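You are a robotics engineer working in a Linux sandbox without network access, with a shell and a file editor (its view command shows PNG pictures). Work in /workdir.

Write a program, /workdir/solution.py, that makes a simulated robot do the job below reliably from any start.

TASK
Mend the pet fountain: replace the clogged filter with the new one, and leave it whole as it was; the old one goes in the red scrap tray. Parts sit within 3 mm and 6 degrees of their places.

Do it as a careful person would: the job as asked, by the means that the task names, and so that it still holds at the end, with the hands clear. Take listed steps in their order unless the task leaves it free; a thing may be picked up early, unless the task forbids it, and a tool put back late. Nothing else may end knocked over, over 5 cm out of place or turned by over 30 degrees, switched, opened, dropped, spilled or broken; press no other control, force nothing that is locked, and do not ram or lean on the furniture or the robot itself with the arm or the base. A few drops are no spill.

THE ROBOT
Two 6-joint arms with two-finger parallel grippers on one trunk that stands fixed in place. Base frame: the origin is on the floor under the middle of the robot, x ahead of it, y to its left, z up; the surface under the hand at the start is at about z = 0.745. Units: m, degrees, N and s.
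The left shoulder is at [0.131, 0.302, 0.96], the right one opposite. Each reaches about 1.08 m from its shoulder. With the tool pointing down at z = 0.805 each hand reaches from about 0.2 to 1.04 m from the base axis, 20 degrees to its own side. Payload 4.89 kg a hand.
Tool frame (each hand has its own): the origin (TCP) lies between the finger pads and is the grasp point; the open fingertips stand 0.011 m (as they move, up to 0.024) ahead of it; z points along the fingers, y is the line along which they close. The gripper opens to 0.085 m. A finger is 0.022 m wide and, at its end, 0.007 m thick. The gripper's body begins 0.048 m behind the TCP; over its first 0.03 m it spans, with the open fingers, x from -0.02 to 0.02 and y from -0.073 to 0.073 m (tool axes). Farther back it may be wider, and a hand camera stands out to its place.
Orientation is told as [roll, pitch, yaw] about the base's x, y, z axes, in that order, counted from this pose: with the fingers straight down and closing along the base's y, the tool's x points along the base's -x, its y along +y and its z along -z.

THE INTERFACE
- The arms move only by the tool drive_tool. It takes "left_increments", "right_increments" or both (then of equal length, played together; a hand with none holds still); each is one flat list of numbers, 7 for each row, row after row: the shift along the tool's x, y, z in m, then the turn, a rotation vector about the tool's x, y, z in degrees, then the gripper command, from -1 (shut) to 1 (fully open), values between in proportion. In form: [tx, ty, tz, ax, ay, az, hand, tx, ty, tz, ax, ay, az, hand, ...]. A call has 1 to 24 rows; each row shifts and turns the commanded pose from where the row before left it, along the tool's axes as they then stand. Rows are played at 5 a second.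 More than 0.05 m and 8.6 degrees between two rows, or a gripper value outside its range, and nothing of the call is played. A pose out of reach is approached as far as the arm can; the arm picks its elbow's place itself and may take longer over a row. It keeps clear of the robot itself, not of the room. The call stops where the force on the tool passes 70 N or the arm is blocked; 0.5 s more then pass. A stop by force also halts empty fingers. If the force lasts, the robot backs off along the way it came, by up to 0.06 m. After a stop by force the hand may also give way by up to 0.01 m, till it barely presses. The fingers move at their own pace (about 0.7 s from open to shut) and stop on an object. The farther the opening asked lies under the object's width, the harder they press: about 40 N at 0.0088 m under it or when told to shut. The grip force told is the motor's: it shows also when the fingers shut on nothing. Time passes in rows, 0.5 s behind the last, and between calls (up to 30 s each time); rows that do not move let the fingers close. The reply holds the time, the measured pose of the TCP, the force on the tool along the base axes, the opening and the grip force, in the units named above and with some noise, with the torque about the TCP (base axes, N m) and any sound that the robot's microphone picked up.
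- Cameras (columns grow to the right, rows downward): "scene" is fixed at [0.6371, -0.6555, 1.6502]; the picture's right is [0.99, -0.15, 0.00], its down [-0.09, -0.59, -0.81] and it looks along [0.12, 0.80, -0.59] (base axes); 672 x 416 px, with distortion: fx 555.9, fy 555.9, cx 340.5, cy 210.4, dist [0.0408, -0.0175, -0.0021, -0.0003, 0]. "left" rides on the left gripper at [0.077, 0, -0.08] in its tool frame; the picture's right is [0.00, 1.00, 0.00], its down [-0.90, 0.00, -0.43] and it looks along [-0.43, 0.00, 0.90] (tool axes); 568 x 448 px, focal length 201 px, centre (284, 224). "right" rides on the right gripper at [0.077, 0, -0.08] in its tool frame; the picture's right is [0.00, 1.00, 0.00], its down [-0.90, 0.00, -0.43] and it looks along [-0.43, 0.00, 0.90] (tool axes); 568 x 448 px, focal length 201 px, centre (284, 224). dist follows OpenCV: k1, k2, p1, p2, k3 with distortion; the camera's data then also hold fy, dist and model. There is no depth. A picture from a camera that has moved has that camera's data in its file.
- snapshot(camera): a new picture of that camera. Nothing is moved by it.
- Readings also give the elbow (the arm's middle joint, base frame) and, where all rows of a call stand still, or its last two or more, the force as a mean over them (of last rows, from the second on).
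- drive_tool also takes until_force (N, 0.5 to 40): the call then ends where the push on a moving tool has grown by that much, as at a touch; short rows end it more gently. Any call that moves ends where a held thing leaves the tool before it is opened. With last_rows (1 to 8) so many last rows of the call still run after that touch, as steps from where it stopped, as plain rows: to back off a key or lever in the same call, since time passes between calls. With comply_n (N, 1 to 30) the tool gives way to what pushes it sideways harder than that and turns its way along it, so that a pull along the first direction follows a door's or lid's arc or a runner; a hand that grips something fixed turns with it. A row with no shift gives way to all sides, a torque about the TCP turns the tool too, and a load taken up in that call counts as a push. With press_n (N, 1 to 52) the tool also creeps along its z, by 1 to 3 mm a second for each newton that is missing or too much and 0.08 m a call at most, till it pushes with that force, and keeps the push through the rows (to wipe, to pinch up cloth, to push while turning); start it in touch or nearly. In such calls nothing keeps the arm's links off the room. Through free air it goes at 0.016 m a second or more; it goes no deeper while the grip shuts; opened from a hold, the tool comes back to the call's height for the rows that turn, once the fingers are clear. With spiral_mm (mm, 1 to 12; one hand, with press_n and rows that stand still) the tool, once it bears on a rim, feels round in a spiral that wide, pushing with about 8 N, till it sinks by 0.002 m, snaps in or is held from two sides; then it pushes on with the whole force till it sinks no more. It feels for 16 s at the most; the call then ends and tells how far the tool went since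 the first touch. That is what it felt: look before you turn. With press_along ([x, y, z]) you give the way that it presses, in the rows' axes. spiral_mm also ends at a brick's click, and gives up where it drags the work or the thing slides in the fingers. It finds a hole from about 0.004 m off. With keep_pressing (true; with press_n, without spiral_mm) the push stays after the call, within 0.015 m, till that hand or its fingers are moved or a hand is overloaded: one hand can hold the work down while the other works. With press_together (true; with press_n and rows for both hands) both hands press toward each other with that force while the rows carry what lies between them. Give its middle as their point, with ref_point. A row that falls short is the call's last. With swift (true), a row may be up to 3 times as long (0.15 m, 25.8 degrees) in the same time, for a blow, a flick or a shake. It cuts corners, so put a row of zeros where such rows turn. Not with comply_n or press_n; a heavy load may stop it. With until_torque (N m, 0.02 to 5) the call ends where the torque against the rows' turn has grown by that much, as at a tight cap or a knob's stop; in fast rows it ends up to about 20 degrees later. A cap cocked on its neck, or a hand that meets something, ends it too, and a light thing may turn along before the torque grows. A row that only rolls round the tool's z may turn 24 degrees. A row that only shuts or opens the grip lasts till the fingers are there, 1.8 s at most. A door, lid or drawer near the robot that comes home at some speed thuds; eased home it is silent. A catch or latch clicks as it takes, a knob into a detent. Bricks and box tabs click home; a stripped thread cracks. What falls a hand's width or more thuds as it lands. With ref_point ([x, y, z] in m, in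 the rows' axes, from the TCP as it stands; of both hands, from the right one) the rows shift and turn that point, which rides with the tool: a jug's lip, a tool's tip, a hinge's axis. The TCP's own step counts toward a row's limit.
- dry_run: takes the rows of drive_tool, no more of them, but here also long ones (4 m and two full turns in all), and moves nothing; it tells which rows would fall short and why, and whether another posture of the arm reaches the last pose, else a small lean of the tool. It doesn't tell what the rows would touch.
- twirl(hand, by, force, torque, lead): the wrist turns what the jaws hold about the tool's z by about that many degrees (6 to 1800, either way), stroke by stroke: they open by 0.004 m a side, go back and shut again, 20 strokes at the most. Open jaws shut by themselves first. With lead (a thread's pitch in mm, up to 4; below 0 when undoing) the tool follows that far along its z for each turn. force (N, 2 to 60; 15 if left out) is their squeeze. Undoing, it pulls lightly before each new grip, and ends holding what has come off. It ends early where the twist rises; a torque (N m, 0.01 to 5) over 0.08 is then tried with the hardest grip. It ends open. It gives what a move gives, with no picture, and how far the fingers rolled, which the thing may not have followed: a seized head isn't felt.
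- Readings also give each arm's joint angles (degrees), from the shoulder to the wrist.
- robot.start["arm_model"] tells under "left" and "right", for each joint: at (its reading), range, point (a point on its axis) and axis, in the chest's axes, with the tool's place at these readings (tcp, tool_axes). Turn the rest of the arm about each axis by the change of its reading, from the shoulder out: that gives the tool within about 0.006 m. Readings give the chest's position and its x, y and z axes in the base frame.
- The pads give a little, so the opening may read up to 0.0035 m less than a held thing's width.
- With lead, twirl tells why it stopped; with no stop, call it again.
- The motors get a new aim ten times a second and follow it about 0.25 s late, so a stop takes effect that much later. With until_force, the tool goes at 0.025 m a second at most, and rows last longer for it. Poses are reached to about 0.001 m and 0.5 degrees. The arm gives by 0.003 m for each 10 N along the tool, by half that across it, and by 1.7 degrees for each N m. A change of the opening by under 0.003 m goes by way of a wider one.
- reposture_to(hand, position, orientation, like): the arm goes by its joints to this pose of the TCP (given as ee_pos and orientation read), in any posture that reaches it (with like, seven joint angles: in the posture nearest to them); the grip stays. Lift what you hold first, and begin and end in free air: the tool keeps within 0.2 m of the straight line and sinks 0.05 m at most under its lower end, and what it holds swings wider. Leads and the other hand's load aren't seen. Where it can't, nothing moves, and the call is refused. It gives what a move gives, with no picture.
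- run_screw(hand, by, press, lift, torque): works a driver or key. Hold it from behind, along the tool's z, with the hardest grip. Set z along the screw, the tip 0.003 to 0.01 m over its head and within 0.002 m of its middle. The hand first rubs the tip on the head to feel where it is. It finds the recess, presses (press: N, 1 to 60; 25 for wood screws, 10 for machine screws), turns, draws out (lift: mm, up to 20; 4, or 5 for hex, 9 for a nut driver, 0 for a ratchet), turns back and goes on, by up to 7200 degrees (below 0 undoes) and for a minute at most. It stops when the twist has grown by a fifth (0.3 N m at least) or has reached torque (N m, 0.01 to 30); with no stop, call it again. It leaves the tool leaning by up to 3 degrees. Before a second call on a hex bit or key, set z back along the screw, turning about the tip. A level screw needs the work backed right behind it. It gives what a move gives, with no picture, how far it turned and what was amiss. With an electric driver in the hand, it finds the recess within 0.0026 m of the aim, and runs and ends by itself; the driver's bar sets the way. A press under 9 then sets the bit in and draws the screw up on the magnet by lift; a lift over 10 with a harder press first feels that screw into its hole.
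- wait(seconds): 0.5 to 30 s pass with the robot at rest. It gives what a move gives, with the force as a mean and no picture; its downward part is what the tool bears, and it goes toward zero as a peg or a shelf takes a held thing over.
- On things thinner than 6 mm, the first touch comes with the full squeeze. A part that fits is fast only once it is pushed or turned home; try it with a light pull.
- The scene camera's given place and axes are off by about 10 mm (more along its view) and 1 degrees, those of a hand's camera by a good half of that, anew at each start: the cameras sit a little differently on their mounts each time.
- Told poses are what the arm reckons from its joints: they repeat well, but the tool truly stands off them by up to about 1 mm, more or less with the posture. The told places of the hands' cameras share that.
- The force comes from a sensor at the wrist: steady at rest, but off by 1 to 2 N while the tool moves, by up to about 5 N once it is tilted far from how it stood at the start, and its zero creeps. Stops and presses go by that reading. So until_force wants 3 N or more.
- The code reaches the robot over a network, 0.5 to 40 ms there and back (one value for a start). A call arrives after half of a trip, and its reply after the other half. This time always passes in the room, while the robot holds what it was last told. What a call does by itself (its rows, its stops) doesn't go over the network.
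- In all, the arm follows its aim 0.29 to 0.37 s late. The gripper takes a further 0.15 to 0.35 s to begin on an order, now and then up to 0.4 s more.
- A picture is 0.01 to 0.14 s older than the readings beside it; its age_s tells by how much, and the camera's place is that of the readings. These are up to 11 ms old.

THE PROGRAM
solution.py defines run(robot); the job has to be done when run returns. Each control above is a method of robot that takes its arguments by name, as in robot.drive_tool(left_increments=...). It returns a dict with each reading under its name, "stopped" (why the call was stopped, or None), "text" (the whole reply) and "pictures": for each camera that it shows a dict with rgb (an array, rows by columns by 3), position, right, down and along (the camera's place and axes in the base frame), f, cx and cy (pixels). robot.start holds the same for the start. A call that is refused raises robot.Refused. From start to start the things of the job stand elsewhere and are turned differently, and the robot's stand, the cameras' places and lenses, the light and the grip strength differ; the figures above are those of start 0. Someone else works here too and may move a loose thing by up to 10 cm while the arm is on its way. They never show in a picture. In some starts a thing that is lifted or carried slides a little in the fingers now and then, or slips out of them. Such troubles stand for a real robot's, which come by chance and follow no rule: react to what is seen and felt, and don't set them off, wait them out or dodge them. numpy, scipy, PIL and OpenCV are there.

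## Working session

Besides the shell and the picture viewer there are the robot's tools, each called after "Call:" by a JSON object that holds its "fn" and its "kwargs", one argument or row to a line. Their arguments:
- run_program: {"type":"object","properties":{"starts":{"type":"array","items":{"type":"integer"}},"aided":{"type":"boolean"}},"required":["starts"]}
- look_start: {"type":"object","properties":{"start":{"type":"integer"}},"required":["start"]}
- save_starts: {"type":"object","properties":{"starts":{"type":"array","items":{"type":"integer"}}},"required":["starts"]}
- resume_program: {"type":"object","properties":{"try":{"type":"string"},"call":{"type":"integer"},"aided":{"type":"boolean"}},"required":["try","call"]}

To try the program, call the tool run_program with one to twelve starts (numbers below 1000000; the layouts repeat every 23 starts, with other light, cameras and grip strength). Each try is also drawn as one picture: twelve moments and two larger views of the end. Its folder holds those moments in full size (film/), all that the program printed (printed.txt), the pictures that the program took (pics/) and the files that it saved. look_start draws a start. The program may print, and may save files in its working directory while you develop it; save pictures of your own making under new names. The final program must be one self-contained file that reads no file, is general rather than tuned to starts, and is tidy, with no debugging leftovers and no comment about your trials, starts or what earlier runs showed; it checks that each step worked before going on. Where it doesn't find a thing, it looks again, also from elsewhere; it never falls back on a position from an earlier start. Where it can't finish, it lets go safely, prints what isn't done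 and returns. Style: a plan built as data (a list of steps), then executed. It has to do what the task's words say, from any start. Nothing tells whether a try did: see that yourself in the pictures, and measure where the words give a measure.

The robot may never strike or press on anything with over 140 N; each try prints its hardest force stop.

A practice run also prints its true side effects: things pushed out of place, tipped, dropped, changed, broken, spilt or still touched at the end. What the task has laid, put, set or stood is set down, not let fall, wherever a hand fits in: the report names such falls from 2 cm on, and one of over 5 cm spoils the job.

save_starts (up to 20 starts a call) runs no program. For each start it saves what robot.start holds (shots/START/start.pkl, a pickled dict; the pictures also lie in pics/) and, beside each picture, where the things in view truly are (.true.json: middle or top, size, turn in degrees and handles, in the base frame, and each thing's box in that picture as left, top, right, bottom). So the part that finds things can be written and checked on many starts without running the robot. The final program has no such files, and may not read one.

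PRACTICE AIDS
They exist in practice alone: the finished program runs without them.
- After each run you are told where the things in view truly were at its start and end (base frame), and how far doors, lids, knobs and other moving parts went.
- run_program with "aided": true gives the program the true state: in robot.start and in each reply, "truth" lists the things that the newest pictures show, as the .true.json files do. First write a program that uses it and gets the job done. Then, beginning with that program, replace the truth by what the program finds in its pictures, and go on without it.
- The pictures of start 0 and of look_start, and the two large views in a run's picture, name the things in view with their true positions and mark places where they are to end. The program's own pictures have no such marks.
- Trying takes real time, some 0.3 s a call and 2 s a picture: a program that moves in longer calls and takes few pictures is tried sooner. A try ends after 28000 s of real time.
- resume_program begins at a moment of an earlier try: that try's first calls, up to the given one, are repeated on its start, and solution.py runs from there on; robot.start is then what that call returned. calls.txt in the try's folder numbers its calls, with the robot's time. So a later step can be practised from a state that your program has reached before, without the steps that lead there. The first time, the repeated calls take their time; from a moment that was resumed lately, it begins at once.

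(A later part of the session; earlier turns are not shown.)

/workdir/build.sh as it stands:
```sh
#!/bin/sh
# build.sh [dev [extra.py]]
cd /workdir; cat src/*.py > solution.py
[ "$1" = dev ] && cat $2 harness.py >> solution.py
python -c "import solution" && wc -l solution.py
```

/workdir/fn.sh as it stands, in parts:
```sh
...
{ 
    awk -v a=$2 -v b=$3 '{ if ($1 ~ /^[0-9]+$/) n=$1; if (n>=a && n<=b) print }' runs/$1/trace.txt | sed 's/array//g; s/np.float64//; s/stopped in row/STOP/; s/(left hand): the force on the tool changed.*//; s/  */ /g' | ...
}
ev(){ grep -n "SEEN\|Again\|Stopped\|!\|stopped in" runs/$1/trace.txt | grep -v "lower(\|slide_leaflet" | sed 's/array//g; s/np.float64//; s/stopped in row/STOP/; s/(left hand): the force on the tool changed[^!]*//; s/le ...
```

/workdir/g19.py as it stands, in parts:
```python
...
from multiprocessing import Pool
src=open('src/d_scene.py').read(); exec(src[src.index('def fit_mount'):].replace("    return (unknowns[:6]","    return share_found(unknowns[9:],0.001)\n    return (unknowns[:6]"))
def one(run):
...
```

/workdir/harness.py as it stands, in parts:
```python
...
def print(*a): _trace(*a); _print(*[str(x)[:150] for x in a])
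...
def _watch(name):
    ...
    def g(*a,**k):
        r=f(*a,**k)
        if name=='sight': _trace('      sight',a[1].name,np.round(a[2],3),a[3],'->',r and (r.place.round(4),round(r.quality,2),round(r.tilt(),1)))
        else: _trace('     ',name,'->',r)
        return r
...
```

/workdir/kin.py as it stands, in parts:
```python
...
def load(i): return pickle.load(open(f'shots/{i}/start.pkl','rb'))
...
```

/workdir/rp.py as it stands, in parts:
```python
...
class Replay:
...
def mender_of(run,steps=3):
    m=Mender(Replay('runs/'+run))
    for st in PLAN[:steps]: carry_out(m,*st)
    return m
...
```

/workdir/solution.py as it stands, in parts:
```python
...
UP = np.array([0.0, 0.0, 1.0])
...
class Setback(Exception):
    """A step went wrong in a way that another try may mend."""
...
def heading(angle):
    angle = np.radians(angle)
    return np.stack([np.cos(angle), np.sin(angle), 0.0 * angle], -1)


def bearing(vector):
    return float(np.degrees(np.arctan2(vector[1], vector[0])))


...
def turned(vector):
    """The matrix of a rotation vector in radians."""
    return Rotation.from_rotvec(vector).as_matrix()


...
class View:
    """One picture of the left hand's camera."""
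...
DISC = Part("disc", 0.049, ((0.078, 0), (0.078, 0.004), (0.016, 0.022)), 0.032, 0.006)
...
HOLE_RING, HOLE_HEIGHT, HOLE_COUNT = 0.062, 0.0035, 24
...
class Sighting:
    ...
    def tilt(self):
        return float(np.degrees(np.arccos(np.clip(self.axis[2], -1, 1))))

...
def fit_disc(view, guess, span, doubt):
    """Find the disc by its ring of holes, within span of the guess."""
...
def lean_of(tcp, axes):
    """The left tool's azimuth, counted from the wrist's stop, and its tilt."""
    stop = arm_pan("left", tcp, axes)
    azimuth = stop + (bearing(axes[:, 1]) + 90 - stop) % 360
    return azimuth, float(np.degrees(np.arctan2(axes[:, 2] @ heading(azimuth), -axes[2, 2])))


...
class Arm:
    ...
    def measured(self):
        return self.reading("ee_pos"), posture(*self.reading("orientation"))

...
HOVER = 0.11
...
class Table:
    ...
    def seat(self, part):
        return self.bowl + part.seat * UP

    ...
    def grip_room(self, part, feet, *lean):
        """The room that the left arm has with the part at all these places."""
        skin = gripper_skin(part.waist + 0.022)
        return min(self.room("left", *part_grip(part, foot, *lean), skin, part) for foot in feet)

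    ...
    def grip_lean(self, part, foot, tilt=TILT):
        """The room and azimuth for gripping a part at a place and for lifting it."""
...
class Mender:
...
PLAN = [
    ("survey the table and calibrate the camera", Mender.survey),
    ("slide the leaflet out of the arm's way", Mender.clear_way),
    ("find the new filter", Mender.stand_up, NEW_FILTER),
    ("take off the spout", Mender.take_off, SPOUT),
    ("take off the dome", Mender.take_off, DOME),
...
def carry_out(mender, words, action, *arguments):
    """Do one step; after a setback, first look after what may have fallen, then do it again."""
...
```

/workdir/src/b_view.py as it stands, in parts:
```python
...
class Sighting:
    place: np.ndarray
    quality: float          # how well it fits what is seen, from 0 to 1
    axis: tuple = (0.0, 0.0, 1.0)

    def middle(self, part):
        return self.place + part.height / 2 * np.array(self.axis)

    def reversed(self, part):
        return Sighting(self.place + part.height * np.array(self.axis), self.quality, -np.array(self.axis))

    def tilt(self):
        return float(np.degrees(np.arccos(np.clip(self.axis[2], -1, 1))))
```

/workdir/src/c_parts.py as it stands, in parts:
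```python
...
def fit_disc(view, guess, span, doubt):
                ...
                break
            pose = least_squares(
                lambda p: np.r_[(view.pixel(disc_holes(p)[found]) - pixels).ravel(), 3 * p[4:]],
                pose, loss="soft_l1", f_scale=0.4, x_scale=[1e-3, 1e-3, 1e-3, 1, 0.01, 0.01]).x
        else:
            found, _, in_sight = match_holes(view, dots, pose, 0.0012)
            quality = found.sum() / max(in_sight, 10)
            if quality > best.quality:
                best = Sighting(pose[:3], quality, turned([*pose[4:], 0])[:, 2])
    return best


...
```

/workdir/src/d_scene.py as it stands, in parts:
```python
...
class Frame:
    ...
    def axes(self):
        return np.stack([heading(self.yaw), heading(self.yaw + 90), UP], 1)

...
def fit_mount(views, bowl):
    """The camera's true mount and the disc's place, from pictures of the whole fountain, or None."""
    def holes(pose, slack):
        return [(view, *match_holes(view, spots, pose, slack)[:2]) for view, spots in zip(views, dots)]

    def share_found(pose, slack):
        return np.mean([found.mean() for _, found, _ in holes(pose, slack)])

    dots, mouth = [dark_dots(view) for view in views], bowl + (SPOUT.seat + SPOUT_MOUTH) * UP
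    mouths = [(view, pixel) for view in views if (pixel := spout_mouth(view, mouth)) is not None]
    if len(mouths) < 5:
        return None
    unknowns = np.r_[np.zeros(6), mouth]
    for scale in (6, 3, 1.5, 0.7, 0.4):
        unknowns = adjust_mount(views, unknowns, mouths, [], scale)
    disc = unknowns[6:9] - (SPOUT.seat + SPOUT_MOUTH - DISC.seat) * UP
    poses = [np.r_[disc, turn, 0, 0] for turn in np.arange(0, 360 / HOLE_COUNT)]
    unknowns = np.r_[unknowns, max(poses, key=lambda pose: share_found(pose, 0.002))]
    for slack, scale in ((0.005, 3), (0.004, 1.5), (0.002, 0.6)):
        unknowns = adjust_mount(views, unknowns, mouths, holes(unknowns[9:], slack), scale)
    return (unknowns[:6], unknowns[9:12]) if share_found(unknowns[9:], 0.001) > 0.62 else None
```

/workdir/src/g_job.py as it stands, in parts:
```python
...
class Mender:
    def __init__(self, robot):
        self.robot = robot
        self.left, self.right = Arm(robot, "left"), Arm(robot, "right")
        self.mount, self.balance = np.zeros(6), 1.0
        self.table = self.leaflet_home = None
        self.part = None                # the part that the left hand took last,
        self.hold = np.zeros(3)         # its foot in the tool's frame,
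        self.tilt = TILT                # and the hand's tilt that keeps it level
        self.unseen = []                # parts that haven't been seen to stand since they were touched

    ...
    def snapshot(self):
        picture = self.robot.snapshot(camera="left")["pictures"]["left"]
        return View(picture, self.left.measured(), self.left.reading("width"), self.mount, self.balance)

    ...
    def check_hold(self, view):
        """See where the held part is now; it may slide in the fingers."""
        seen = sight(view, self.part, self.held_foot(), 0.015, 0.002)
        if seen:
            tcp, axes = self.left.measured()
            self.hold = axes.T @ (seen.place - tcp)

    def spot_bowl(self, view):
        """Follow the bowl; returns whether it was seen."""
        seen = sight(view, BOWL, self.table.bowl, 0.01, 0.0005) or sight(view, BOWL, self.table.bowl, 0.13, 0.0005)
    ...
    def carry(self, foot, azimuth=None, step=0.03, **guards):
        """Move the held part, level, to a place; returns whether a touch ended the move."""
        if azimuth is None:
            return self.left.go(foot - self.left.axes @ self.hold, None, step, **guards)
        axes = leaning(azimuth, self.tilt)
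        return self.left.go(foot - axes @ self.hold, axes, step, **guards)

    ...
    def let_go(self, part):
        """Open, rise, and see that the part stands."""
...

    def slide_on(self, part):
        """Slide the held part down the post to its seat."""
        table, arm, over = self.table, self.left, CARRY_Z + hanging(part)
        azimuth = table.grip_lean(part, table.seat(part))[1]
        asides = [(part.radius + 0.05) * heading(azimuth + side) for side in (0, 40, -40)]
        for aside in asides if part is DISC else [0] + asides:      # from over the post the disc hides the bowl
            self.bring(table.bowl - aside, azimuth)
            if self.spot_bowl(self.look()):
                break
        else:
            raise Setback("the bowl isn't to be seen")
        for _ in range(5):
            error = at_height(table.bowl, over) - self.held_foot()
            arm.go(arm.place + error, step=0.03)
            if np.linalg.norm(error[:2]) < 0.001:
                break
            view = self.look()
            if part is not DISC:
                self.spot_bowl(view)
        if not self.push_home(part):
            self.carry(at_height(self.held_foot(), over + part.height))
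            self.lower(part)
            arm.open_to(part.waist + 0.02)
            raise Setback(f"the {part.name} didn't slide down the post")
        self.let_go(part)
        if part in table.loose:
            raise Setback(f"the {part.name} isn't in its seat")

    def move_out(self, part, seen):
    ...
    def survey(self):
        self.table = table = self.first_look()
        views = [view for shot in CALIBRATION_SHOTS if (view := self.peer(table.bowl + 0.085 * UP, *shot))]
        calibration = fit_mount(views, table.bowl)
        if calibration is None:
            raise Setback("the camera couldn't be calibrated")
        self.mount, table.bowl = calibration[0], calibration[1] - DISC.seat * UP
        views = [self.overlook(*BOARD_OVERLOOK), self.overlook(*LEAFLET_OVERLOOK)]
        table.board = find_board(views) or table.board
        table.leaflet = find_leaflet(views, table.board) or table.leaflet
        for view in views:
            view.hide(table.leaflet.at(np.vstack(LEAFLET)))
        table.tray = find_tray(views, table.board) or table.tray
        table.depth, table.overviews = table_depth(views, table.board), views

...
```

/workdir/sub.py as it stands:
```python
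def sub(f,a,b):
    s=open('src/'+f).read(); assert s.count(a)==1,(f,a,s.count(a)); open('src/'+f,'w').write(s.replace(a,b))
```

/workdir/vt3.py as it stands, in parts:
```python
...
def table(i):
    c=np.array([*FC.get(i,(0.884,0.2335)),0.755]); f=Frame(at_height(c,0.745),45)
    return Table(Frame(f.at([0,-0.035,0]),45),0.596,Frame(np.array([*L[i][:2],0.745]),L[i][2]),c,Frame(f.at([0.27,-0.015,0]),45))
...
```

Call:
{"fn": "run_program", "kwargs": {
  "starts": [159,160,161,162,163,164,165,166,167,168,169,170]
}}

```text
start 159: the program ran to its end; ended at 294 s after 204 calls; force stops 0; side effects: none; picture: runs/038_start159/film.png
truly, at the start (base frame, m): new filter middle [0.66, 0.052, 0.764], turned 64.0 degrees; drinking disc middle [0.884, 0.234, 0.815], turned 45.0 degrees; blue fountain dome middle [0.884, 0.234, 0.837], turned 45.0 degrees; yellow spout middle [0.884, 0.234, 0.86], turned 45.0 degrees; pet scrap top [1.085, 0.414, 0.759], turned 45.0 degrees
truly, at the end (base frame, m): drinking disc middle [0.884, 0.234, 0.815], turned 40.0 degrees; blue fountain dome middle [0.883, 0.233, 0.837], turned 45.0 degrees; yellow spout middle [0.884, 0.234, 0.86], turned 43.0 degrees; clogged filter middle [1.069, 0.401, 0.768], turned 50.0 degrees; pet scrap top [1.084, 0.415, 0.759], turned 45.0 degrees
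The fountain is whole, with the new filter; the clogged one lies in the scrap tray.

start 160: the program ran to its end; ended at 310 s after 204 calls; force stops 0; side effects: none; picture: runs/038_start160/film.png
truly, at the start (base frame, m): new filter middle [0.765, -0.017, 0.764], turned 145.0 degrees; drinking disc middle [0.884, 0.234, 0.815], turned 45.0 degrees; blue fountain dome middle [0.884, 0.234, 0.837], turned 45.0 degrees; yellow spout middle [0.884, 0.234, 0.86], turned 45.0 degrees; pet scrap top [1.085, 0.414, 0.759], turned 45.0 degrees; pet fountain leaflet middle [0.661, 0.454, 0.878], turned 53.0 degrees
truly, at the end (base frame, m): drinking disc middle [0.884, 0.233, 0.815], turned 43.0 degrees; blue fountain dome middle [0.883, 0.233, 0.837], turned 44.0 degrees; yellow spout middle [0.884, 0.233, 0.86], turned 44.0 degrees; clogged filter middle [1.066, 0.399, 0.768], turned 46.0 degrees; pet scrap top [1.084, 0.415, 0.759], turned 45.0 degrees
The fountain is whole, with the new filter; the clogged one lies in the scrap tray.

start 161: the program ran to its end; ended at 243 s after 171 calls; force stops 0; side effects: none; picture: runs/038_start161/film.png
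truly, at the start (base frame, m): new filter middle [0.508, 0.173, 0.754], turned -21.0 degrees; drinking disc middle [0.742, 0.445, 0.815], turned 45.0 degrees; blue fountain dome middle [0.742, 0.445, 0.837], turned 45.0 degrees; yellow spout middle [0.742, 0.445, 0.86], turned 45.0 degrees; pet scrap top [0.944, 0.626, 0.759], turned 45.0 degrees; pet fountain leaflet middle [0.592, 0.775, 0.878], turned 55.0 degrees; pet fountain bowl middle [0.742, 0.445, 0.807], turned 45.0 degrees
truly, at the end (base frame, m): drinking disc middle [0.742, 0.446, 0.815], turned 52.0 degrees; blue fountain dome middle [0.742, 0.446, 0.837], turned 46.0 degrees; yellow spout middle [0.742, 0.446, 0.86], turned 47.0 degrees; clogged filter middle [0.928, 0.611, 0.768], turned 50.0 degrees; pet scrap top [0.944, 0.626, 0.759], turned 45.0 degrees
The fountain is whole, with the new filter; the clogged one lies in the scrap tray.

start 162: the program ran to its end; ended at 346 s after 229 calls; force stops 0; side effects: none; picture: runs/038_start162/film.png
truly, at the start (base frame, m): new filter middle [0.717, 0.045, 0.764], turned 49.0 degrees; drinking disc middle [0.884, 0.233, 0.815], turned 45.0 degrees; blue fountain dome middle [0.884, 0.233, 0.837], turned 45.0 degrees; yellow spout middle [0.884, 0.233, 0.86], turned 45.0 degrees; pet scrap top [1.085, 0.414, 0.759], turned 45.0 degrees
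truly, at the end (base frame, m): drinking disc middle [0.884, 0.233, 0.815], turned 44.0 degrees; blue fountain dome middle [0.884, 0.233, 0.837], turned 44.0 degrees; yellow spout middle [0.884, 0.233, 0.86], turned 43.0 degrees; clogged filter middle [1.067, 0.399, 0.768], turned 50.0 degrees; pet scrap top [1.084, 0.415, 0.759], turned 45.0 degrees
The fountain is whole, with the new filter; the clogged one lies in the scrap tray.

start 163: the program ran to its end; ended at 289 s after 198 calls; force stops 0; side effects: none; picture: runs/038_start163/film.png
truly, at the start (base frame, m): new filter middle [0.695, 0.111, 0.764], turned 45.0 degrees; drinking disc middle [0.884, 0.234, 0.815], turned 45.0 degrees; blue fountain dome middle [0.884, 0.234, 0.837], turned 45.0 degrees; yellow spout middle [0.884, 0.234, 0.86], turned 45.0 degrees; pet scrap top [1.085, 0.414, 0.759], turned 45.0 degrees
truly, at the end (base frame, m): drinking disc middle [0.884, 0.234, 0.815], turned 45.0 degrees; blue fountain dome middle [0.884, 0.233, 0.837], turned 45.0 degrees; yellow spout middle [0.884, 0.234, 0.86], turned 48.0 degrees; clogged filter middle [1.067, 0.4, 0.768], turned 50.0 degrees; pet scrap top [1.084, 0.415, 0.759], turned 44.0 degrees
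The fountain is whole, with the new filter; the clogged one lies in the scrap tray.

start 164: the program ran to its end; ended at 345 s after 232 calls; force stops 0; side effects: none; picture: runs/038_start164/film.png
truly, at the start (base frame, m): new filter middle [0.668, 0.024, 0.764], turned -165.0 degrees; drinking disc middle [0.884, 0.233, 0.815], turned 45.0 degrees; blue fountain dome middle [0.884, 0.233, 0.837], turned 45.0 degrees; yellow spout middle [0.884, 0.233, 0.86], turned 45.0 degrees; pet scrap top [1.085, 0.414, 0.759], turned 45.0 degrees
truly, at the end (base frame, m): drinking disc middle [0.884, 0.234, 0.815], turned 42.0 degrees; blue fountain dome middle [0.884, 0.233, 0.837], turned 44.0 degrees; yellow spout middle [0.884, 0.233, 0.86], turned 44.0 degrees; clogged filter middle [1.07, 0.398, 0.768], turned 50.0 degrees; pet scrap top [1.085, 0.414, 0.759], turned 45.0 degrees
The fountain is whole, with the new filter; the clogged one lies in the scrap tray.

start 165: the program ran to its end; ended at 347 s after 240 calls; force stops 0; side effects: none; picture: runs/038_start165/film.png
truly, at the start (base frame, m): new filter middle [0.701, 0.062, 0.764], turned 31.0 degrees; drinking disc middle [0.884, 0.233, 0.815], turned 45.0 degrees; blue fountain dome middle [0.884, 0.233, 0.837], turned 45.0 degrees; yellow spout middle [0.884, 0.233, 0.86], turned 45.0 degrees; pet scrap top [1.085, 0.414, 0.759], turned 45.0 degrees
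truly, at the end (base frame, m): drinking disc middle [0.883, 0.234, 0.815], turned 43.0 degrees; blue fountain dome middle [0.884, 0.234, 0.837], turned 43.0 degrees; yellow spout middle [0.883, 0.234, 0.86], turned 44.0 degrees; clogged filter middle [1.069, 0.399, 0.768], turned 50.0 degrees; pet scrap top [1.085, 0.414, 0.759], turned 45.0 degrees
The fountain is whole, with the new filter; the clogged one lies in the scrap tray.

start 166: the program ran to its end; ended at 300 s after 198 calls; force stops 0; side effects: none; picture: runs/038_start166/film.png
truly, at the start (base frame, m): new filter middle [0.778, -0.073, 0.764], turned -173.0 degrees; drinking disc middle [0.884, 0.234, 0.815], turned 45.0 degrees; blue fountain dome middle [0.884, 0.234, 0.837], turned 45.0 degrees; yellow spout middle [0.884, 0.234, 0.86], turned 45.0 degrees; pet scrap top [1.085, 0.414, 0.759], turned 45.0 degrees
truly, at the end (base frame, m): drinking disc middle [0.884, 0.234, 0.815], turned 44.0 degrees; blue fountain dome middle [0.883, 0.235, 0.837], turned 41.0 degrees; yellow spout middle [0.884, 0.234, 0.86], turned 45.0 degrees; clogged filter middle [1.07, 0.4, 0.768], turned 50.0 degrees; pet scrap top [1.085, 0.414, 0.759], turned 45.0 degrees
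The fountain is whole, with the new filter; the clogged one lies in the scrap tray.

start 167: the program ran to its end; ended at 363 s after 234 calls; force stops 0; side effects: none; picture: runs/038_start167/film.png
truly, at the start (base frame, m): new filter middle [0.766, 0.063, 0.764], turned 59.0 degrees; drinking disc middle [0.884, 0.233, 0.815], turned 45.0 degrees; blue fountain dome middle [0.884, 0.233, 0.837], turned 45.0 degrees; yellow spout middle [0.884, 0.233, 0.86], turned 45.0 degrees; pet scrap top [1.085, 0.414, 0.759], turned 45.0 degrees
truly, at the end (base frame, m): drinking disc middle [0.883, 0.234, 0.815], turned 39.0 degrees; blue fountain dome middle [0.884, 0.234, 0.837], turned 44.0 degrees; yellow spout middle [0.884, 0.233, 0.86], turned 44.0 degrees; clogged filter middle [1.07, 0.399, 0.768], turned 50.0 degrees; pet scrap top [1.085, 0.414, 0.759], turned 45.0 degrees
The fountain is whole, with the new filter; the clogged one lies in the scrap tray.

start 168: the program ran to its end; ended at 350 s after 251 calls; force stops 0; side effects: none; picture: runs/038_start168/film.png
truly, at the start (base frame, m): new filter middle [0.703, 0.042, 0.764], turned 131.0 degrees; drinking disc middle [0.884, 0.233, 0.815], turned 45.0 degrees; blue fountain dome middle [0.884, 0.233, 0.837], turned 45.0 degrees; yellow spout middle [0.884, 0.233, 0.86], turned 45.0 degrees; pet scrap top [1.085, 0.414, 0.759], turned 45.0 degrees
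truly, at the end (base frame, m): drinking disc middle [0.884, 0.233, 0.815], turned 38.0 degrees; blue fountain dome middle [0.884, 0.233, 0.837], turned 43.0 degrees; yellow spout middle [0.884, 0.233, 0.86], turned 46.0 degrees; clogged filter middle [1.068, 0.399, 0.768], turned 50.0 degrees; pet scrap top [1.085, 0.414, 0.759], turned 45.0 degrees
Again: fit the cage, as it slipped out of the fingers.
The fountain is whole, with the new filter; the clogged one lies in the scrap tray.

start 169: the program ran to its end; ended at 301 s after 208 calls; force stops 0; side effects: none; picture: runs/038_start169/film.png
truly, at the start (base frame, m): new filter middle [0.789, -0.128, 0.764], turned 132.0 degrees; drinking disc middle [0.919, 0.198, 0.815], turned 45.0 degrees; blue fountain dome middle [0.919, 0.198, 0.837], turned 45.0 degrees; yellow spout middle [0.919, 0.198, 0.86], turned 45.0 degrees; pet scrap top [1.121, 0.379, 0.759], turned 45.0 degrees
truly, at the end (base frame, m): drinking disc middle [0.92, 0.198, 0.815], turned 45.0 degrees; blue fountain dome middle [0.92, 0.199, 0.837], turned 45.0 degrees; yellow spout middle [0.92, 0.198, 0.86], turned 45.0 degrees; clogged filter middle [1.105, 0.364, 0.768], turned 32.0 degrees; pet scrap top [1.12, 0.379, 0.759], turned 45.0 degrees
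The fountain is whole, with the new filter; the clogged one lies in the scrap tray.

start 170: the program ran to its end; ended at 318 s after 224 calls; force stops 0; side effects: none; picture: runs/038_start170/film.png
truly, at the start (base frame, m): new filter middle [0.766, 0.021, 0.764], turned 34.0 degrees; drinking disc middle [0.884, 0.233, 0.815], turned 45.0 degrees; blue fountain dome middle [0.884, 0.233, 0.837], turned 45.0 degrees; yellow spout middle [0.884, 0.233, 0.86], turned 45.0 degrees; pet scrap top [1.085, 0.414, 0.759], turned 45.0 degrees
truly, at the end (base frame, m): drinking disc middle [0.884, 0.234, 0.815], turned 45.0 degrees; blue fountain dome middle [0.883, 0.235, 0.837], turned 45.0 degrees; yellow spout middle [0.883, 0.234, 0.86], turned 43.0 degrees; clogged filter middle [1.069, 0.401, 0.768], turned 51.0 degrees; pet scrap top [1.084, 0.415, 0.759], turned 45.0 degrees
The fountain is whole, with the new filter; the clogged one lies in the scrap tray.
```

```bash
cd /workdir && cp solution.py final_038.py && python - <<'EOF'
from sub import sub
sub('b_view.py','''    axis: tuple = (0.0, 0.0, 1.0)

''','''    axis: tuple = (0.0, 0.0, 1.0)
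    turn: float = 0.0       # the azimuth of one of the disc's holes

''')
sub('c_parts.py','''best = Sighting(pose[:3], quality, turned([*pose[4:], 0])[:, 2])''','''best = Sighting(pose[:3], quality, turned([*pose[4:], 0])[:, 2], pose[3])''')
EOF
./build.sh && cat > y2.py <<'EOF'
import sys
from rp import *
import solution as S
_s=S.sight; _a=S.adjust_mount; last={}
def adj(*a):
    r=_a(*a); last['u']=r; return r
S.adjust_mount=adj
for run in sys.argv[1:]:
    R=Replay('runs/'+run); m=S.Mender(R); out=[]
    def sight(view,part,*a):
        r=_s(view,part,*a)
        if part is S.DISC and r:
            az=S.lean_of(*m.left.measured())[0]; w=lambda x:(x+7.5)%15-7.5
            out.append('%s%s az%.0f abs%+.1f rel%+.1f'%(R.L[R.n]['tag'].split('/')[-2][:7],'*' if m.left.holding else '',az,w(r.turn-45),w(r.turn-az)))
        return r
    S.sight=sight
    try:
        for st in S.PLAN[:11]: S.carry_out(m,*st)
    except Exception as e: out.append(repr(e))
    print(run,'cal %.1f'%((last['u'][12]-45+7.5)%15-7.5)); print('   '+' | '.join(out))
EOF
(python y2.py 037_start149 037_start151 037_start152 037_start154 > /tmp/a.txt & python y2.py 037_start147 037_start148 037_start150 037_start157 > /tmp/b.txt; wait); cat /tmp/a.txt /tmp/b.txt
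```

```text
1839 solution.py
037_start149 cal -0.0
   locate( az25 abs+0.1 rel+4.9 | pick(di az25 abs+0.2 rel+4.9 | pick(di az25 abs+0.2 rel+5.0 | lower(d* az8 abs-2.4 rel+4.9 | let_go( az8 abs-2.5 rel+4.7 | locate( az8 abs-2.5 rel+4.3 | pick(di az8 abs-2.5 rel+4.3 | pick(di az8 abs-2.5 rel+4.7 | lower(d* az52 abs-3.9 rel+4.5 | let_go( az52 abs-4.3 rel+4.0 | locate( az51 abs-4.3 rel+4.3 | pick(di az52 abs-4.3 rel+4.2 | pick(di az51 abs-4.3 rel+4.3 | slide_o* az25 abs-0.7 rel+4.0 | slide_o* az25 abs-0.7 rel+4.0 | let_go( az25 abs-1.6 rel+3.1
037_start151 cal 0.2
   locate( az25 abs+0.2 rel+4.8 | pick(di az25 abs+0.3 rel+4.8 | pick(di az25 abs+0.0 rel+4.6 | lower(d* az2 abs+7.0 rel+4.8 | let_go( az2 abs+6.8 rel+4.7 | locate( az2 abs+6.8 rel+4.7 | pick(di az2 abs+6.8 rel+4.7 | pick(di az2 abs+7.0 rel+4.9 | lower(d* az22 abs-3.8 rel+4.7 | slide_o* az25 abs-0.7 rel+4.2 | slide_o* az25 abs-0.8 rel+4.0 | slide_o* az25 abs-0.4 rel+4.3 | let_go( az25 abs-2.9 rel+2.0
Again: take off the dome, as it slipped out of the fingers.
037_start152 cal -0.0
   locate( az45 abs-0.1 rel-0.6 | pick(di az46 abs-0.1 rel-0.6 | pick(di az46 abs-0.1 rel-0.6 | lower(d* az54 abs-6.3 rel-0.6 | let_go( az54 abs-6.4 rel-0.6 | locate( az54 abs-6.3 rel-0.3 | pick(di az54 abs-6.3 rel-0.5 | pick(di az54 abs-6.3 rel-0.5 | lower(d* az4 abs+3.2 rel-0.4 | slide_o* az45 abs-0.1 rel-0.4 | slide_o* az45 abs-0.2 rel-0.4 | let_go( az45 abs-0.2 rel-0.5
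037_start154 cal -0.1
   locate( az22 abs-0.1 rel-7.1 | pick(di az22 abs+0.1 rel-7.2 | pick(di az22 abs+0.0 rel-7.4 | lower(d* az36 abs-1.7 rel+7.1 | let_go( az36 abs-1.5 rel+7.1 | locate( az36 abs-1.5 rel+7.4 | pick(di az36 abs-1.6 rel+7.3 | pick(di az36 abs-1.5 rel+7.4 | lower(d* az51 abs-2.3 rel+6.6 | let_go( az51 abs-2.5 rel+6.5 | locate( az51 abs-2.5 rel+6.5 | pick(di az51 abs-2.5 rel+6.3 | pick(di az51 abs-2.7 rel+6.2 | slide_o* az22 abs-1.4 rel+6.5 | slide_o* az22 abs-1.6 rel+6.3 | slide_o* az22 abs-1.6 rel+6.3 | let_go( az22 abs-4.0 rel+3.9
Again: take off the disc, as it slipped out of the fingers.
037_start147 cal 0.1
   locate( az25 abs+0.1 rel+4.7 | pick(di az25 abs+0.1 rel+4.7 | pick(di az25 abs+0.1 rel+4.8 | peer az42 abs-4.0 rel-1.1 | locate( az25 abs-4.0 rel+0.7 | pick(di az25 abs-4.0 rel+0.6 | pick(di az25 abs-4.1 rel+0.6 | lower(d* az36 abs+7.0 rel+0.6 | let_go( az36 abs+7.0 rel+0.6 | locate( az36 abs+7.0 rel+0.8 | pick(di az36 abs+7.0 rel+0.8 | pick(di az36 abs+7.0 rel+0.8 | lower(d* az50 abs+5.4 rel+0.7 | let_go( az50 abs+5.4 rel+0.8 | locate( az50 abs+5.4 rel+0.7 | pick(di az50 abs+5.4 rel+0.7 | pick(di az50 abs+5.4 rel+0.7 | slide_o* az25 abs-4.4 rel+0.5 | slide_o* az25 abs-4.4 rel+0.6 | slide_o* az25 abs-4.4 rel+0.6 | let_go( az25 abs-4.4 rel+0.5
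Again: take off the dome, as it slipped out of the fingers.
Again: fit the new filter, as it slipped out of the fingers.
Again: fit the disc, as it slipped out of the fingers.
037_start148 cal 0.0
   locate( az22 abs-0.1 rel-7.4 | pick(di az22 abs-0.1 rel-7.4 | pick(di az22 abs-0.1 rel-7.3 | lower(d* az25 abs+2.2 rel-7.4 | let_go( az25 abs+2.0 rel+7.4 | locate( az25 abs+2.0 rel+7.4 | pick(di az25 abs+2.1 rel+7.5 | pick(di az25 abs+2.1 rel+7.5 | lower(d* az61 abs-6.5 rel-7.4 | let_go( az61 abs-6.9 rel+7.1 | locate( az61 abs-6.9 rel+7.2 | pick(di az61 abs-6.9 rel+7.2 | pick(di az61 abs-6.9 rel+7.2 | peer az16 abs+4.6 rel+4.0 | locate( az61 abs+4.5 rel+3.6 | pick(di az61 abs+4.6 rel+3.6 | pick(di az61 abs+4.5 rel+3.5 | slide_o* az22 abs-5.7 rel+1.8 | slide_o* az22 abs-5.8 rel+1.8 | let_go( az22 abs-5.9 rel+1.6
037_start150 cal 0.1
   locate( az25 abs-0.1 rel+4.9 | pick(di az25 abs-0.1 rel+4.8 | pick(di az25 abs-0.1 rel+4.8 | lower(d* az22 abs-3.0 rel+4.9 | let_go( az22 abs-3.4 rel+4.5 | locate( az22 abs-3.4 rel+4.4 | pick(di az22 abs-3.4 rel+4.4 | pick(di az22 abs-3.4 rel+4.4 | lower(d* az59 abs+3.6 rel+4.4 | let_go( az59 abs+3.1 rel+3.8 | locate( az60 abs+3.2 rel+3.6 | pick(di az59 abs+3.1 rel+3.8 | pick(di az59 abs+3.2 rel+4.0 | slide_o* az25 abs-1.1 rel+3.7 | slide_o* az25 abs-1.1 rel+3.8 | let_go( az25 abs-1.5 rel+3.4
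037_start157 cal -0.2
   locate( az29 abs-0.3 rel+0.4 | pick(di az29 abs-0.3 rel+0.3 | pick(di az29 abs-0.3 rel+0.3 | lower(d* az18 abs+3.8 rel+0.3 | let_go( az18 abs+3.8 rel+0.4 | locate( az18 abs+3.9 rel+0.4 | pick(di az18 abs+3.8 rel+0.4 | pick(di az18 abs+3.8 rel+0.4 | lower(d* az7 abs+7.3 rel+0.3 | slide_o* az29 abs-0.3 rel+0.3 | slide_o* az29 abs-0.3 rel+0.4 | let_go( az29 abs-0.3 rel+0.4
```

```bash
cd /workdir && for s in 149 150 151 154 157 152; do echo $s; grep "push_home(disc)\|slide_on(disc)/let_go(disc)/open" runs/037_start$s/trace.txt | sed 's/array//g; s/stopped in row/STOP/; s/(left hand): the force on the tool changed[^!]*//; s/  */ /g; s/.press_along.*//' | cut -c1-150; done
cat > y3.py <<'EOF'
import sys,json,glob,numpy as np,cv2
from solution import *
for run in sys.argv[1:]:
    out=[]; calls=open('runs/%s/calls.txt'%run).read().split('\n')
    for f in sorted(glob.glob('runs/%s/pics/*_left.json'%run))[12:]:
        d=json.load(open(f)); d['rgb']=cv2.imread(f[:-4]+'png')[:,:,::-1]
        if d['position'][2]>1.07: continue
        v=View(d,(np.array([0,0,5.]),np.eye(3)),0.05,np.zeros(6),1.0); r=np.array(d['right']); az=bearing(r)+90
        best=None
        for z in (0.77,0.805,0.85,0.905):
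            if z>d['position'][2]-0.08: continue
            g=np.array(d['position'])-0.022*heading(az); g[2]=z
            s=fit_disc(v,g,0.025,0.012)
            if s.quality>0.55 and (not best or s.quality>best.quality): best=s
        w=lambda x:(x+7.5)%15-7.5
        if best: out.append('%s (%.2f %.2f %.3f) az%.0f abs%+.1f rel%+.1f'%(f[-13:-10],*best.place,az,w(best.turn-45),w(best.turn-az)))
    print(run); print('   '+'\n   '.join(out))
EOF
(python y3.py 038_start161 038_start167 > /tmp/a.txt & python y3.py 038_start168 > /tmp/b.txt; wait); cat /tmp/a.txt /tmp/b.txt
```

```text
149
178 267.4 l fit(disc)/slide_on(disc)/push_home(disc) [0.8794, 0.2319, 0.8372] F [0.5, 1.0, 1.1] w 0.0312 30.3 {'until_force': 8} STOP 24 
179 268.8 l fit(disc)/slide_on(disc)/let_go(disc)/open_to [0.8794, 0.232, 0.8371] F [0.0, 0.9, 0.1] w 0.0527 0.0 
150
193 276.4 l fit(disc)/slide_on(disc)/push_home(disc) [0.8797, 0.2324, 0.8367] F [-0.1, 0.4, 0.7] w 0.0312 43.3 {'until_force': 8} STOP 24 
194 277.8 l fit(disc)/slide_on(disc)/let_go(disc)/open_to [0.8797, 0.2324, 0.8366] F [-0.4, 0.4, -0.1] w 0.0523 0.0 
151
150 221.6 l fit_cage/slide_on(disc)/push_home(disc) [0.8787, 0.2313, 0.8365] F [1.3, -0.1, -0.3] w 0.0313 27.9 {'until_force': 8} STOP 24 
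151 222.9 l fit_cage/slide_on(disc)/let_go(disc)/open_to [0.879, 0.2321, 0.8364] F [0.9, 0.0, -1.7] w 0.0524 0.0 
154
179 253.0 l fit(disc)/slide_on(disc)/push_home(disc) [0.8816, 0.2322, 0.8358] F [-1.2, -0.2, 0.2] w 0.0314 19.8 {'until_force': 8} STOP 24 
180 254.3 l fit(disc)/slide_on(disc)/let_go(disc)/open_to [0.8824, 0.2325, 0.8356] F [-0.7, -0.2, -0.9] w 0.0518 0.0 
157
158 225.1 l fit_cage/slide_on(disc)/push_home(disc) [0.8436, 0.338, 0.8367] F [-0.3, -0.8, 0.7] w 0.0308 40.1 {'until_force': 8} STOP 24 
159 226.5 l fit_cage/slide_on(disc)/let_go(disc)/open_to [0.8436, 0.338, 0.8367] F [0.1, -0.8, 0.4] w 0.0524 0.1 
152
159 228.9 l fit_cage/slide_on(disc)/push_home(disc) [0.9171, 0.1951, 0.8365] F [1.1, -0.5, -2.0] w 0.0321 24.4 {'until_force': 8} STOP 24 
160 230.1 l fit_cage/slide_on(disc)/let_go(disc)/open_to [0.9171, 0.1951, 0.8365] F [1.5, -0.8, -1.8] w 0.0524 0.1 
038_start161
   035 (0.74 0.45 0.810) az37 abs+0.1 rel-6.8
   038 (0.74 0.45 0.809) az37 abs+0.2 rel-6.8
   042 (0.73 0.28 0.922) az24 abs+5.8 rel-3.5
   052 (0.74 0.45 0.810) az37 abs+0.2 rel-6.9
   054 (0.74 0.45 0.810) az37 abs+0.2 rel-6.9
   057 (0.74 0.45 0.809) az37 abs+0.2 rel-6.9
   062 (0.65 0.23 0.930) az16 abs-6.2 rel-7.5
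   068 (0.65 0.21 0.871) az16 abs+5.7 rel+4.5
   071 (0.74 0.45 0.809) az37 abs+0.2 rel-6.9
   074 (0.74 0.45 0.809) az37 abs+0.1 rel-6.8
   076 (0.75 0.45 0.870) az37 abs-0.3 rel-7.3
   081 (0.54 0.35 0.914) az27 abs+5.1 rel-6.8
   088 (0.54 0.35 0.794) az27 abs+5.2 rel-6.6
   093 (0.72 0.44 0.876) az37 abs+6.1 rel-0.8
   096 (0.73 0.47 0.830) az37 abs-7.0 rel+0.5
   100 (0.82 0.50 0.930) az42 abs+4.9 rel-7.2
   103 (0.94 0.63 0.875) az42 abs-3.6 rel-0.6
   108 (0.91 0.60 0.869) az42 abs-1.0 rel+2.0
   112 (0.52 0.16 0.930) az31 abs+1.0 rel-0.3
   115 (0.50 0.17 0.829) az31 abs-1.2 rel-2.5
   122 (0.77 0.44 0.923) az37 abs-4.9 rel+3.1
   124 (0.76 0.43 0.926) az37 abs-1.9 rel+6.1
   130 (0.72 0.46 0.920) az37 abs+0.9 rel-6.1
   133 (0.54 0.35 0.795) az27 abs+5.2 rel-6.6
   135 (0.54 0.35 0.794) az27 abs+5.2 rel-6.7
   138 (0.54 0.35 0.795) az27 abs+5.2 rel-6.7
   142 (0.44 0.47 0.914) az43 abs+5.9 rel-6.7
   158 (0.74 0.45 0.810) az37 abs+7.3 rel-0.1
   161 (0.67 0.23 0.929) az16 abs+2.6 rel+1.2
   163 (0.66 0.24 0.870) az16 abs+1.3 rel-0.1
   165 (0.62 0.22 0.825) az16 abs-5.4 rel-6.8
   170 (0.74 0.45 0.810) az37 abs+7.3 rel+0.2
   172 (0.74 0.45 0.810) az37 abs+7.3 rel+0.2
   178 (0.74 0.45 0.809) az37 abs+7.2 rel+0.1
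   181 (0.72 0.30 0.930) az24 abs+2.1 rel-7.3
   183 (0.73 0.32 0.870) az24 abs+6.1 rel-3.3
   185 (0.72 0.32 0.830) az24 abs+5.2 rel-4.2
   190 (0.74 0.45 0.809) az37 abs+7.3 rel+0.0
   192 (0.74 0.45 0.810) az37 abs+7.2 rel+0.0
   197 (0.74 0.45 0.810) az37 abs+7.3 rel+0.1
038_start167
   057 (0.88 0.24 0.801) az28 abs+0.3 rel+2.0
   059 (0.88 0.24 0.802) az28 abs+0.3 rel+2.0
   074 (0.89 0.24 0.802) az25 abs+0.3 rel+5.1
   076 (0.89 0.24 0.802) az25 abs+0.2 rel+5.1
   078 (0.88 0.24 0.802) az25 abs+0.3 rel+5.1
   093 (0.89 0.24 0.802) az22 abs+0.3 rel-6.9
   095 (0.89 0.24 0.802) az22 abs+0.3 rel-7.0
   098 (0.88 0.24 0.802) az22 abs+0.2 rel-7.1
   105 (0.53 0.28 0.907) az73 abs+5.7 rel-7.1
   111 (0.53 0.28 0.777) az73 abs+5.4 rel-7.4
   119 (0.87 0.23 0.854) az22 abs+5.1 rel-2.3
   158 (0.53 0.28 0.777) az73 abs+5.4 rel-7.3
   160 (0.53 0.28 0.777) az73 abs+5.3 rel-7.4
   163 (0.53 0.28 0.777) az73 abs+5.4 rel-7.3
   167 (0.77 -0.04 0.907) az2 abs+3.6 rel+1.9
   173 (0.77 -0.04 0.753) az2 abs+3.4 rel+1.7
   177 (0.52 0.29 0.925) az63 abs-0.5 rel-3.4
   181 (0.54 0.25 0.864) az62 abs-4.4 rel-6.9
   201 (0.77 -0.04 0.753) az2 abs+3.4 rel+1.5
   203 (0.77 -0.04 0.753) az1 abs+3.3 rel+2.0
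   205 (0.77 -0.04 0.753) az2 abs+3.4 rel+1.7
   209 (0.77 0.19 0.906) az22 abs-6.5 rel+1.5
   211 (0.89 0.24 0.907) az22 abs-6.5 rel+1.6
   219 (0.88 0.24 0.802) az23 abs-6.1 rel+1.2
   230 (0.88 0.24 0.802) az25 abs-6.1 rel-1.5
   236 (0.88 0.24 0.802) az25 abs-6.2 rel-1.7
   247 (0.88 0.24 0.802) az28 abs-6.1 rel-4.2
   253 (0.88 0.24 0.802) az28 abs-6.2 rel-4.4
038_start168
   058 (0.88 0.24 0.809) az31 abs+0.5 rel-0.6
   060 (0.88 0.24 0.808) az31 abs+0.5 rel-0.6
   077 (0.88 0.24 0.809) az25 abs+0.6 rel+5.5
   079 (0.88 0.24 0.808) az25 abs+0.6 rel+5.5
   094 (0.88 0.24 0.808) az22 abs+0.5 rel-6.6
   096 (0.88 0.24 0.808) az22 abs+0.6 rel-6.4
   099 (0.88 0.24 0.808) az22 abs+0.7 rel-6.3
   103 (0.86 0.03 0.912) az9 abs+1.9 rel-6.7
   109 (0.86 0.02 0.793) az9 abs+2.0 rel-6.6
   115 (0.89 0.23 0.871) az22 abs+6.3 rel-0.7
   136 (0.72 0.04 0.876) az4 abs-6.4 rel+4.2
   154 (0.86 0.03 0.792) az9 abs+1.9 rel-6.9
   156 (0.86 0.02 0.794) az9 abs+2.0 rel-6.9
   158 (0.86 0.02 0.793) az8 abs+1.9 rel-6.4
   167 (0.86 0.02 0.793) az8 abs-3.8 rel+3.3
   170 (0.86 0.02 0.794) az9 abs-3.7 rel+2.5
   173 (0.86 0.02 0.793) az9 abs-3.8 rel+2.4
   175 (0.86 0.02 0.793) az9 abs-3.8 rel+2.4
   179 (0.52 0.26 0.908) az51 abs+7.0 rel+1.0
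   185 (0.52 0.26 0.749) az51 abs+6.9 rel+1.0
   212 (0.52 0.26 0.750) az51 abs+6.8 rel+0.7
   214 (0.52 0.26 0.749) az51 abs+6.8 rel+0.8
   217 (0.53 0.26 0.749) az51 abs+6.9 rel+0.9
   223 (0.76 0.19 0.910) az22 abs-6.9 rel+0.8
   225 (0.88 0.24 0.911) az22 abs-6.9 rel+0.8
   231 (0.88 0.24 0.807) az22 abs-6.9 rel+0.8
   243 (0.88 0.24 0.808) az25 abs-6.9 rel-2.0
   248 (0.88 0.24 0.808) az25 abs-6.9 rel-2.0
   253 (0.72 0.22 0.869) az53 abs-6.9 rel-0.1
   260 (0.88 0.24 0.808) az31 abs-6.9 rel+6.6
   262 (0.88 0.24 0.808) az31 abs-6.9 rel+6.6
   264 (0.88 0.24 0.808) az31 abs-6.9 rel+6.6
   269 (0.88 0.24 0.808) az32 abs-6.9 rel+6.5
```

```bash
cd /workdir && python - <<'EOF'
from sub import sub
sub('d_scene.py','''"""The camera's true mount and the disc's place, from pictures of the whole fountain, or None."""''',
 '''"""The camera's true mount and the disc's place and turn, from pictures of the whole fountain, or None."""''')
sub('d_scene.py','''    return (unknowns[:6], unknowns[9:12]) if share_found''','''    return (unknowns[:6], unknowns[9:12], unknowns[12]) if share_found''')
sub('g_job.py','''        self.table = self.leaflet_home = None
''','''        self.table = self.leaflet_home = self.disc_turn = None
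''')
sub('g_job.py','''        self.mount, table.bowl = calibration[0], calibration[1] - DISC.seat * UP
''','''        self.mount, disc, self.disc_turn = calibration
        table.bowl = disc - DISC.seat * UP
''')
sub('g_job.py','''            self.hold = axes.T @ (seen.place - tcp)

''','''            self.hold = axes.T @ (seen.place - tcp)
        return seen

''')
sub('g_job.py','''    def slide_on(self, part):
''','''    def turn_disc_back(self):
        """Turn the held disc in its seat till its holes are where they were, if the arm has room for that."""
        if seen := self.check_hold(self.snapshot()):
            pitch = 360 / HOLE_COUNT
            turn = (self.disc_turn - seen.turn + pitch / 2) % pitch - pitch / 2
            azimuth, feet = lean_of(*self.left.measured())[0] + turn, [seen.place, seen.place + HOVER * UP]
            if abs(turn) > 2 and self.table.grip_room(DISC, feet, azimuth, self.tilt) > 0.008:
                self.carry(seen.place, azimuth)

    def slide_on(self, part):
''')
sub('g_job.py','''            raise Setback(f"the {part.name} didn't slide down the post")
        self.let_go(part)
''','''            raise Setback(f"the {part.name} didn't slide down the post")
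        if part is DISC:
            self.turn_disc_back()
        self.let_go(part)
''')
sub('../harness.py','''round(r.quality,2),round(r.tilt(),1)))''','''round(r.quality,2),round(r.tilt(),1),round(float((r.turn+7.5)%15-7.5),1)))''')
EOF
awk 'length>120' src/*.py; ./build.sh dev && cat > y4.py <<'EOF'
import sys
from rp import *
import solution as S
for run in sys.argv[1:]:
    m=mender_of(run,2); T=m.table; T.loose={p:np.array([0.5,0.0,0.755])+[0,0.1*i,0] for i,p in enumerate((S.SPOUT,S.DOME,S.DISC))}
    s=T.seat(S.DISC); az=T.grip_lean(S.DISC,s)[1]
    print(run,round(az),[round(1000*T.grip_room(S.DISC,[s,s+S.HOVER*S.UP],az+d,30)) for d in(-7.5,-4,0,4,7.5)])
EOF
./build.sh >/dev/null; (python y4.py 037_start149 037_start151 037_start152 037_start154 > /tmp/a.txt & python y4.py 037_start147 037_start148 037_start157 034_start134 > /tmp/b.txt; wait); cat /tmp/a.txt /tmp/b.txt; ./build.sh dev
```

```text
1907 solution.py
037_start149 25 [25, 28, 33, 37, 40]
037_start151 25 [24, 27, 31, 35, 39]
037_start152 46 [25, 29, 34, 39, 43]
037_start154 22 [25, 28, 32, 36, 40]
037_start147 25 [23, 26, 30, 34, 38]
037_start148 22 [24, 28, 32, 36, 39]
037_start157 29 [73, 73, 73, 73, 73]
034_start134 29 [74, 74, 74, 74, 74]
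1907 solution.py
```

```bash
cd /workdir && python - <<'EOF'
from sub import sub
sub('g_job.py','''feet, azimuth, self.tilt) > 0.008:''','''feet, azimuth, self.tilt) > 0.015:''')
EOF
./build.sh dev
```

```text
1907 solution.py
```

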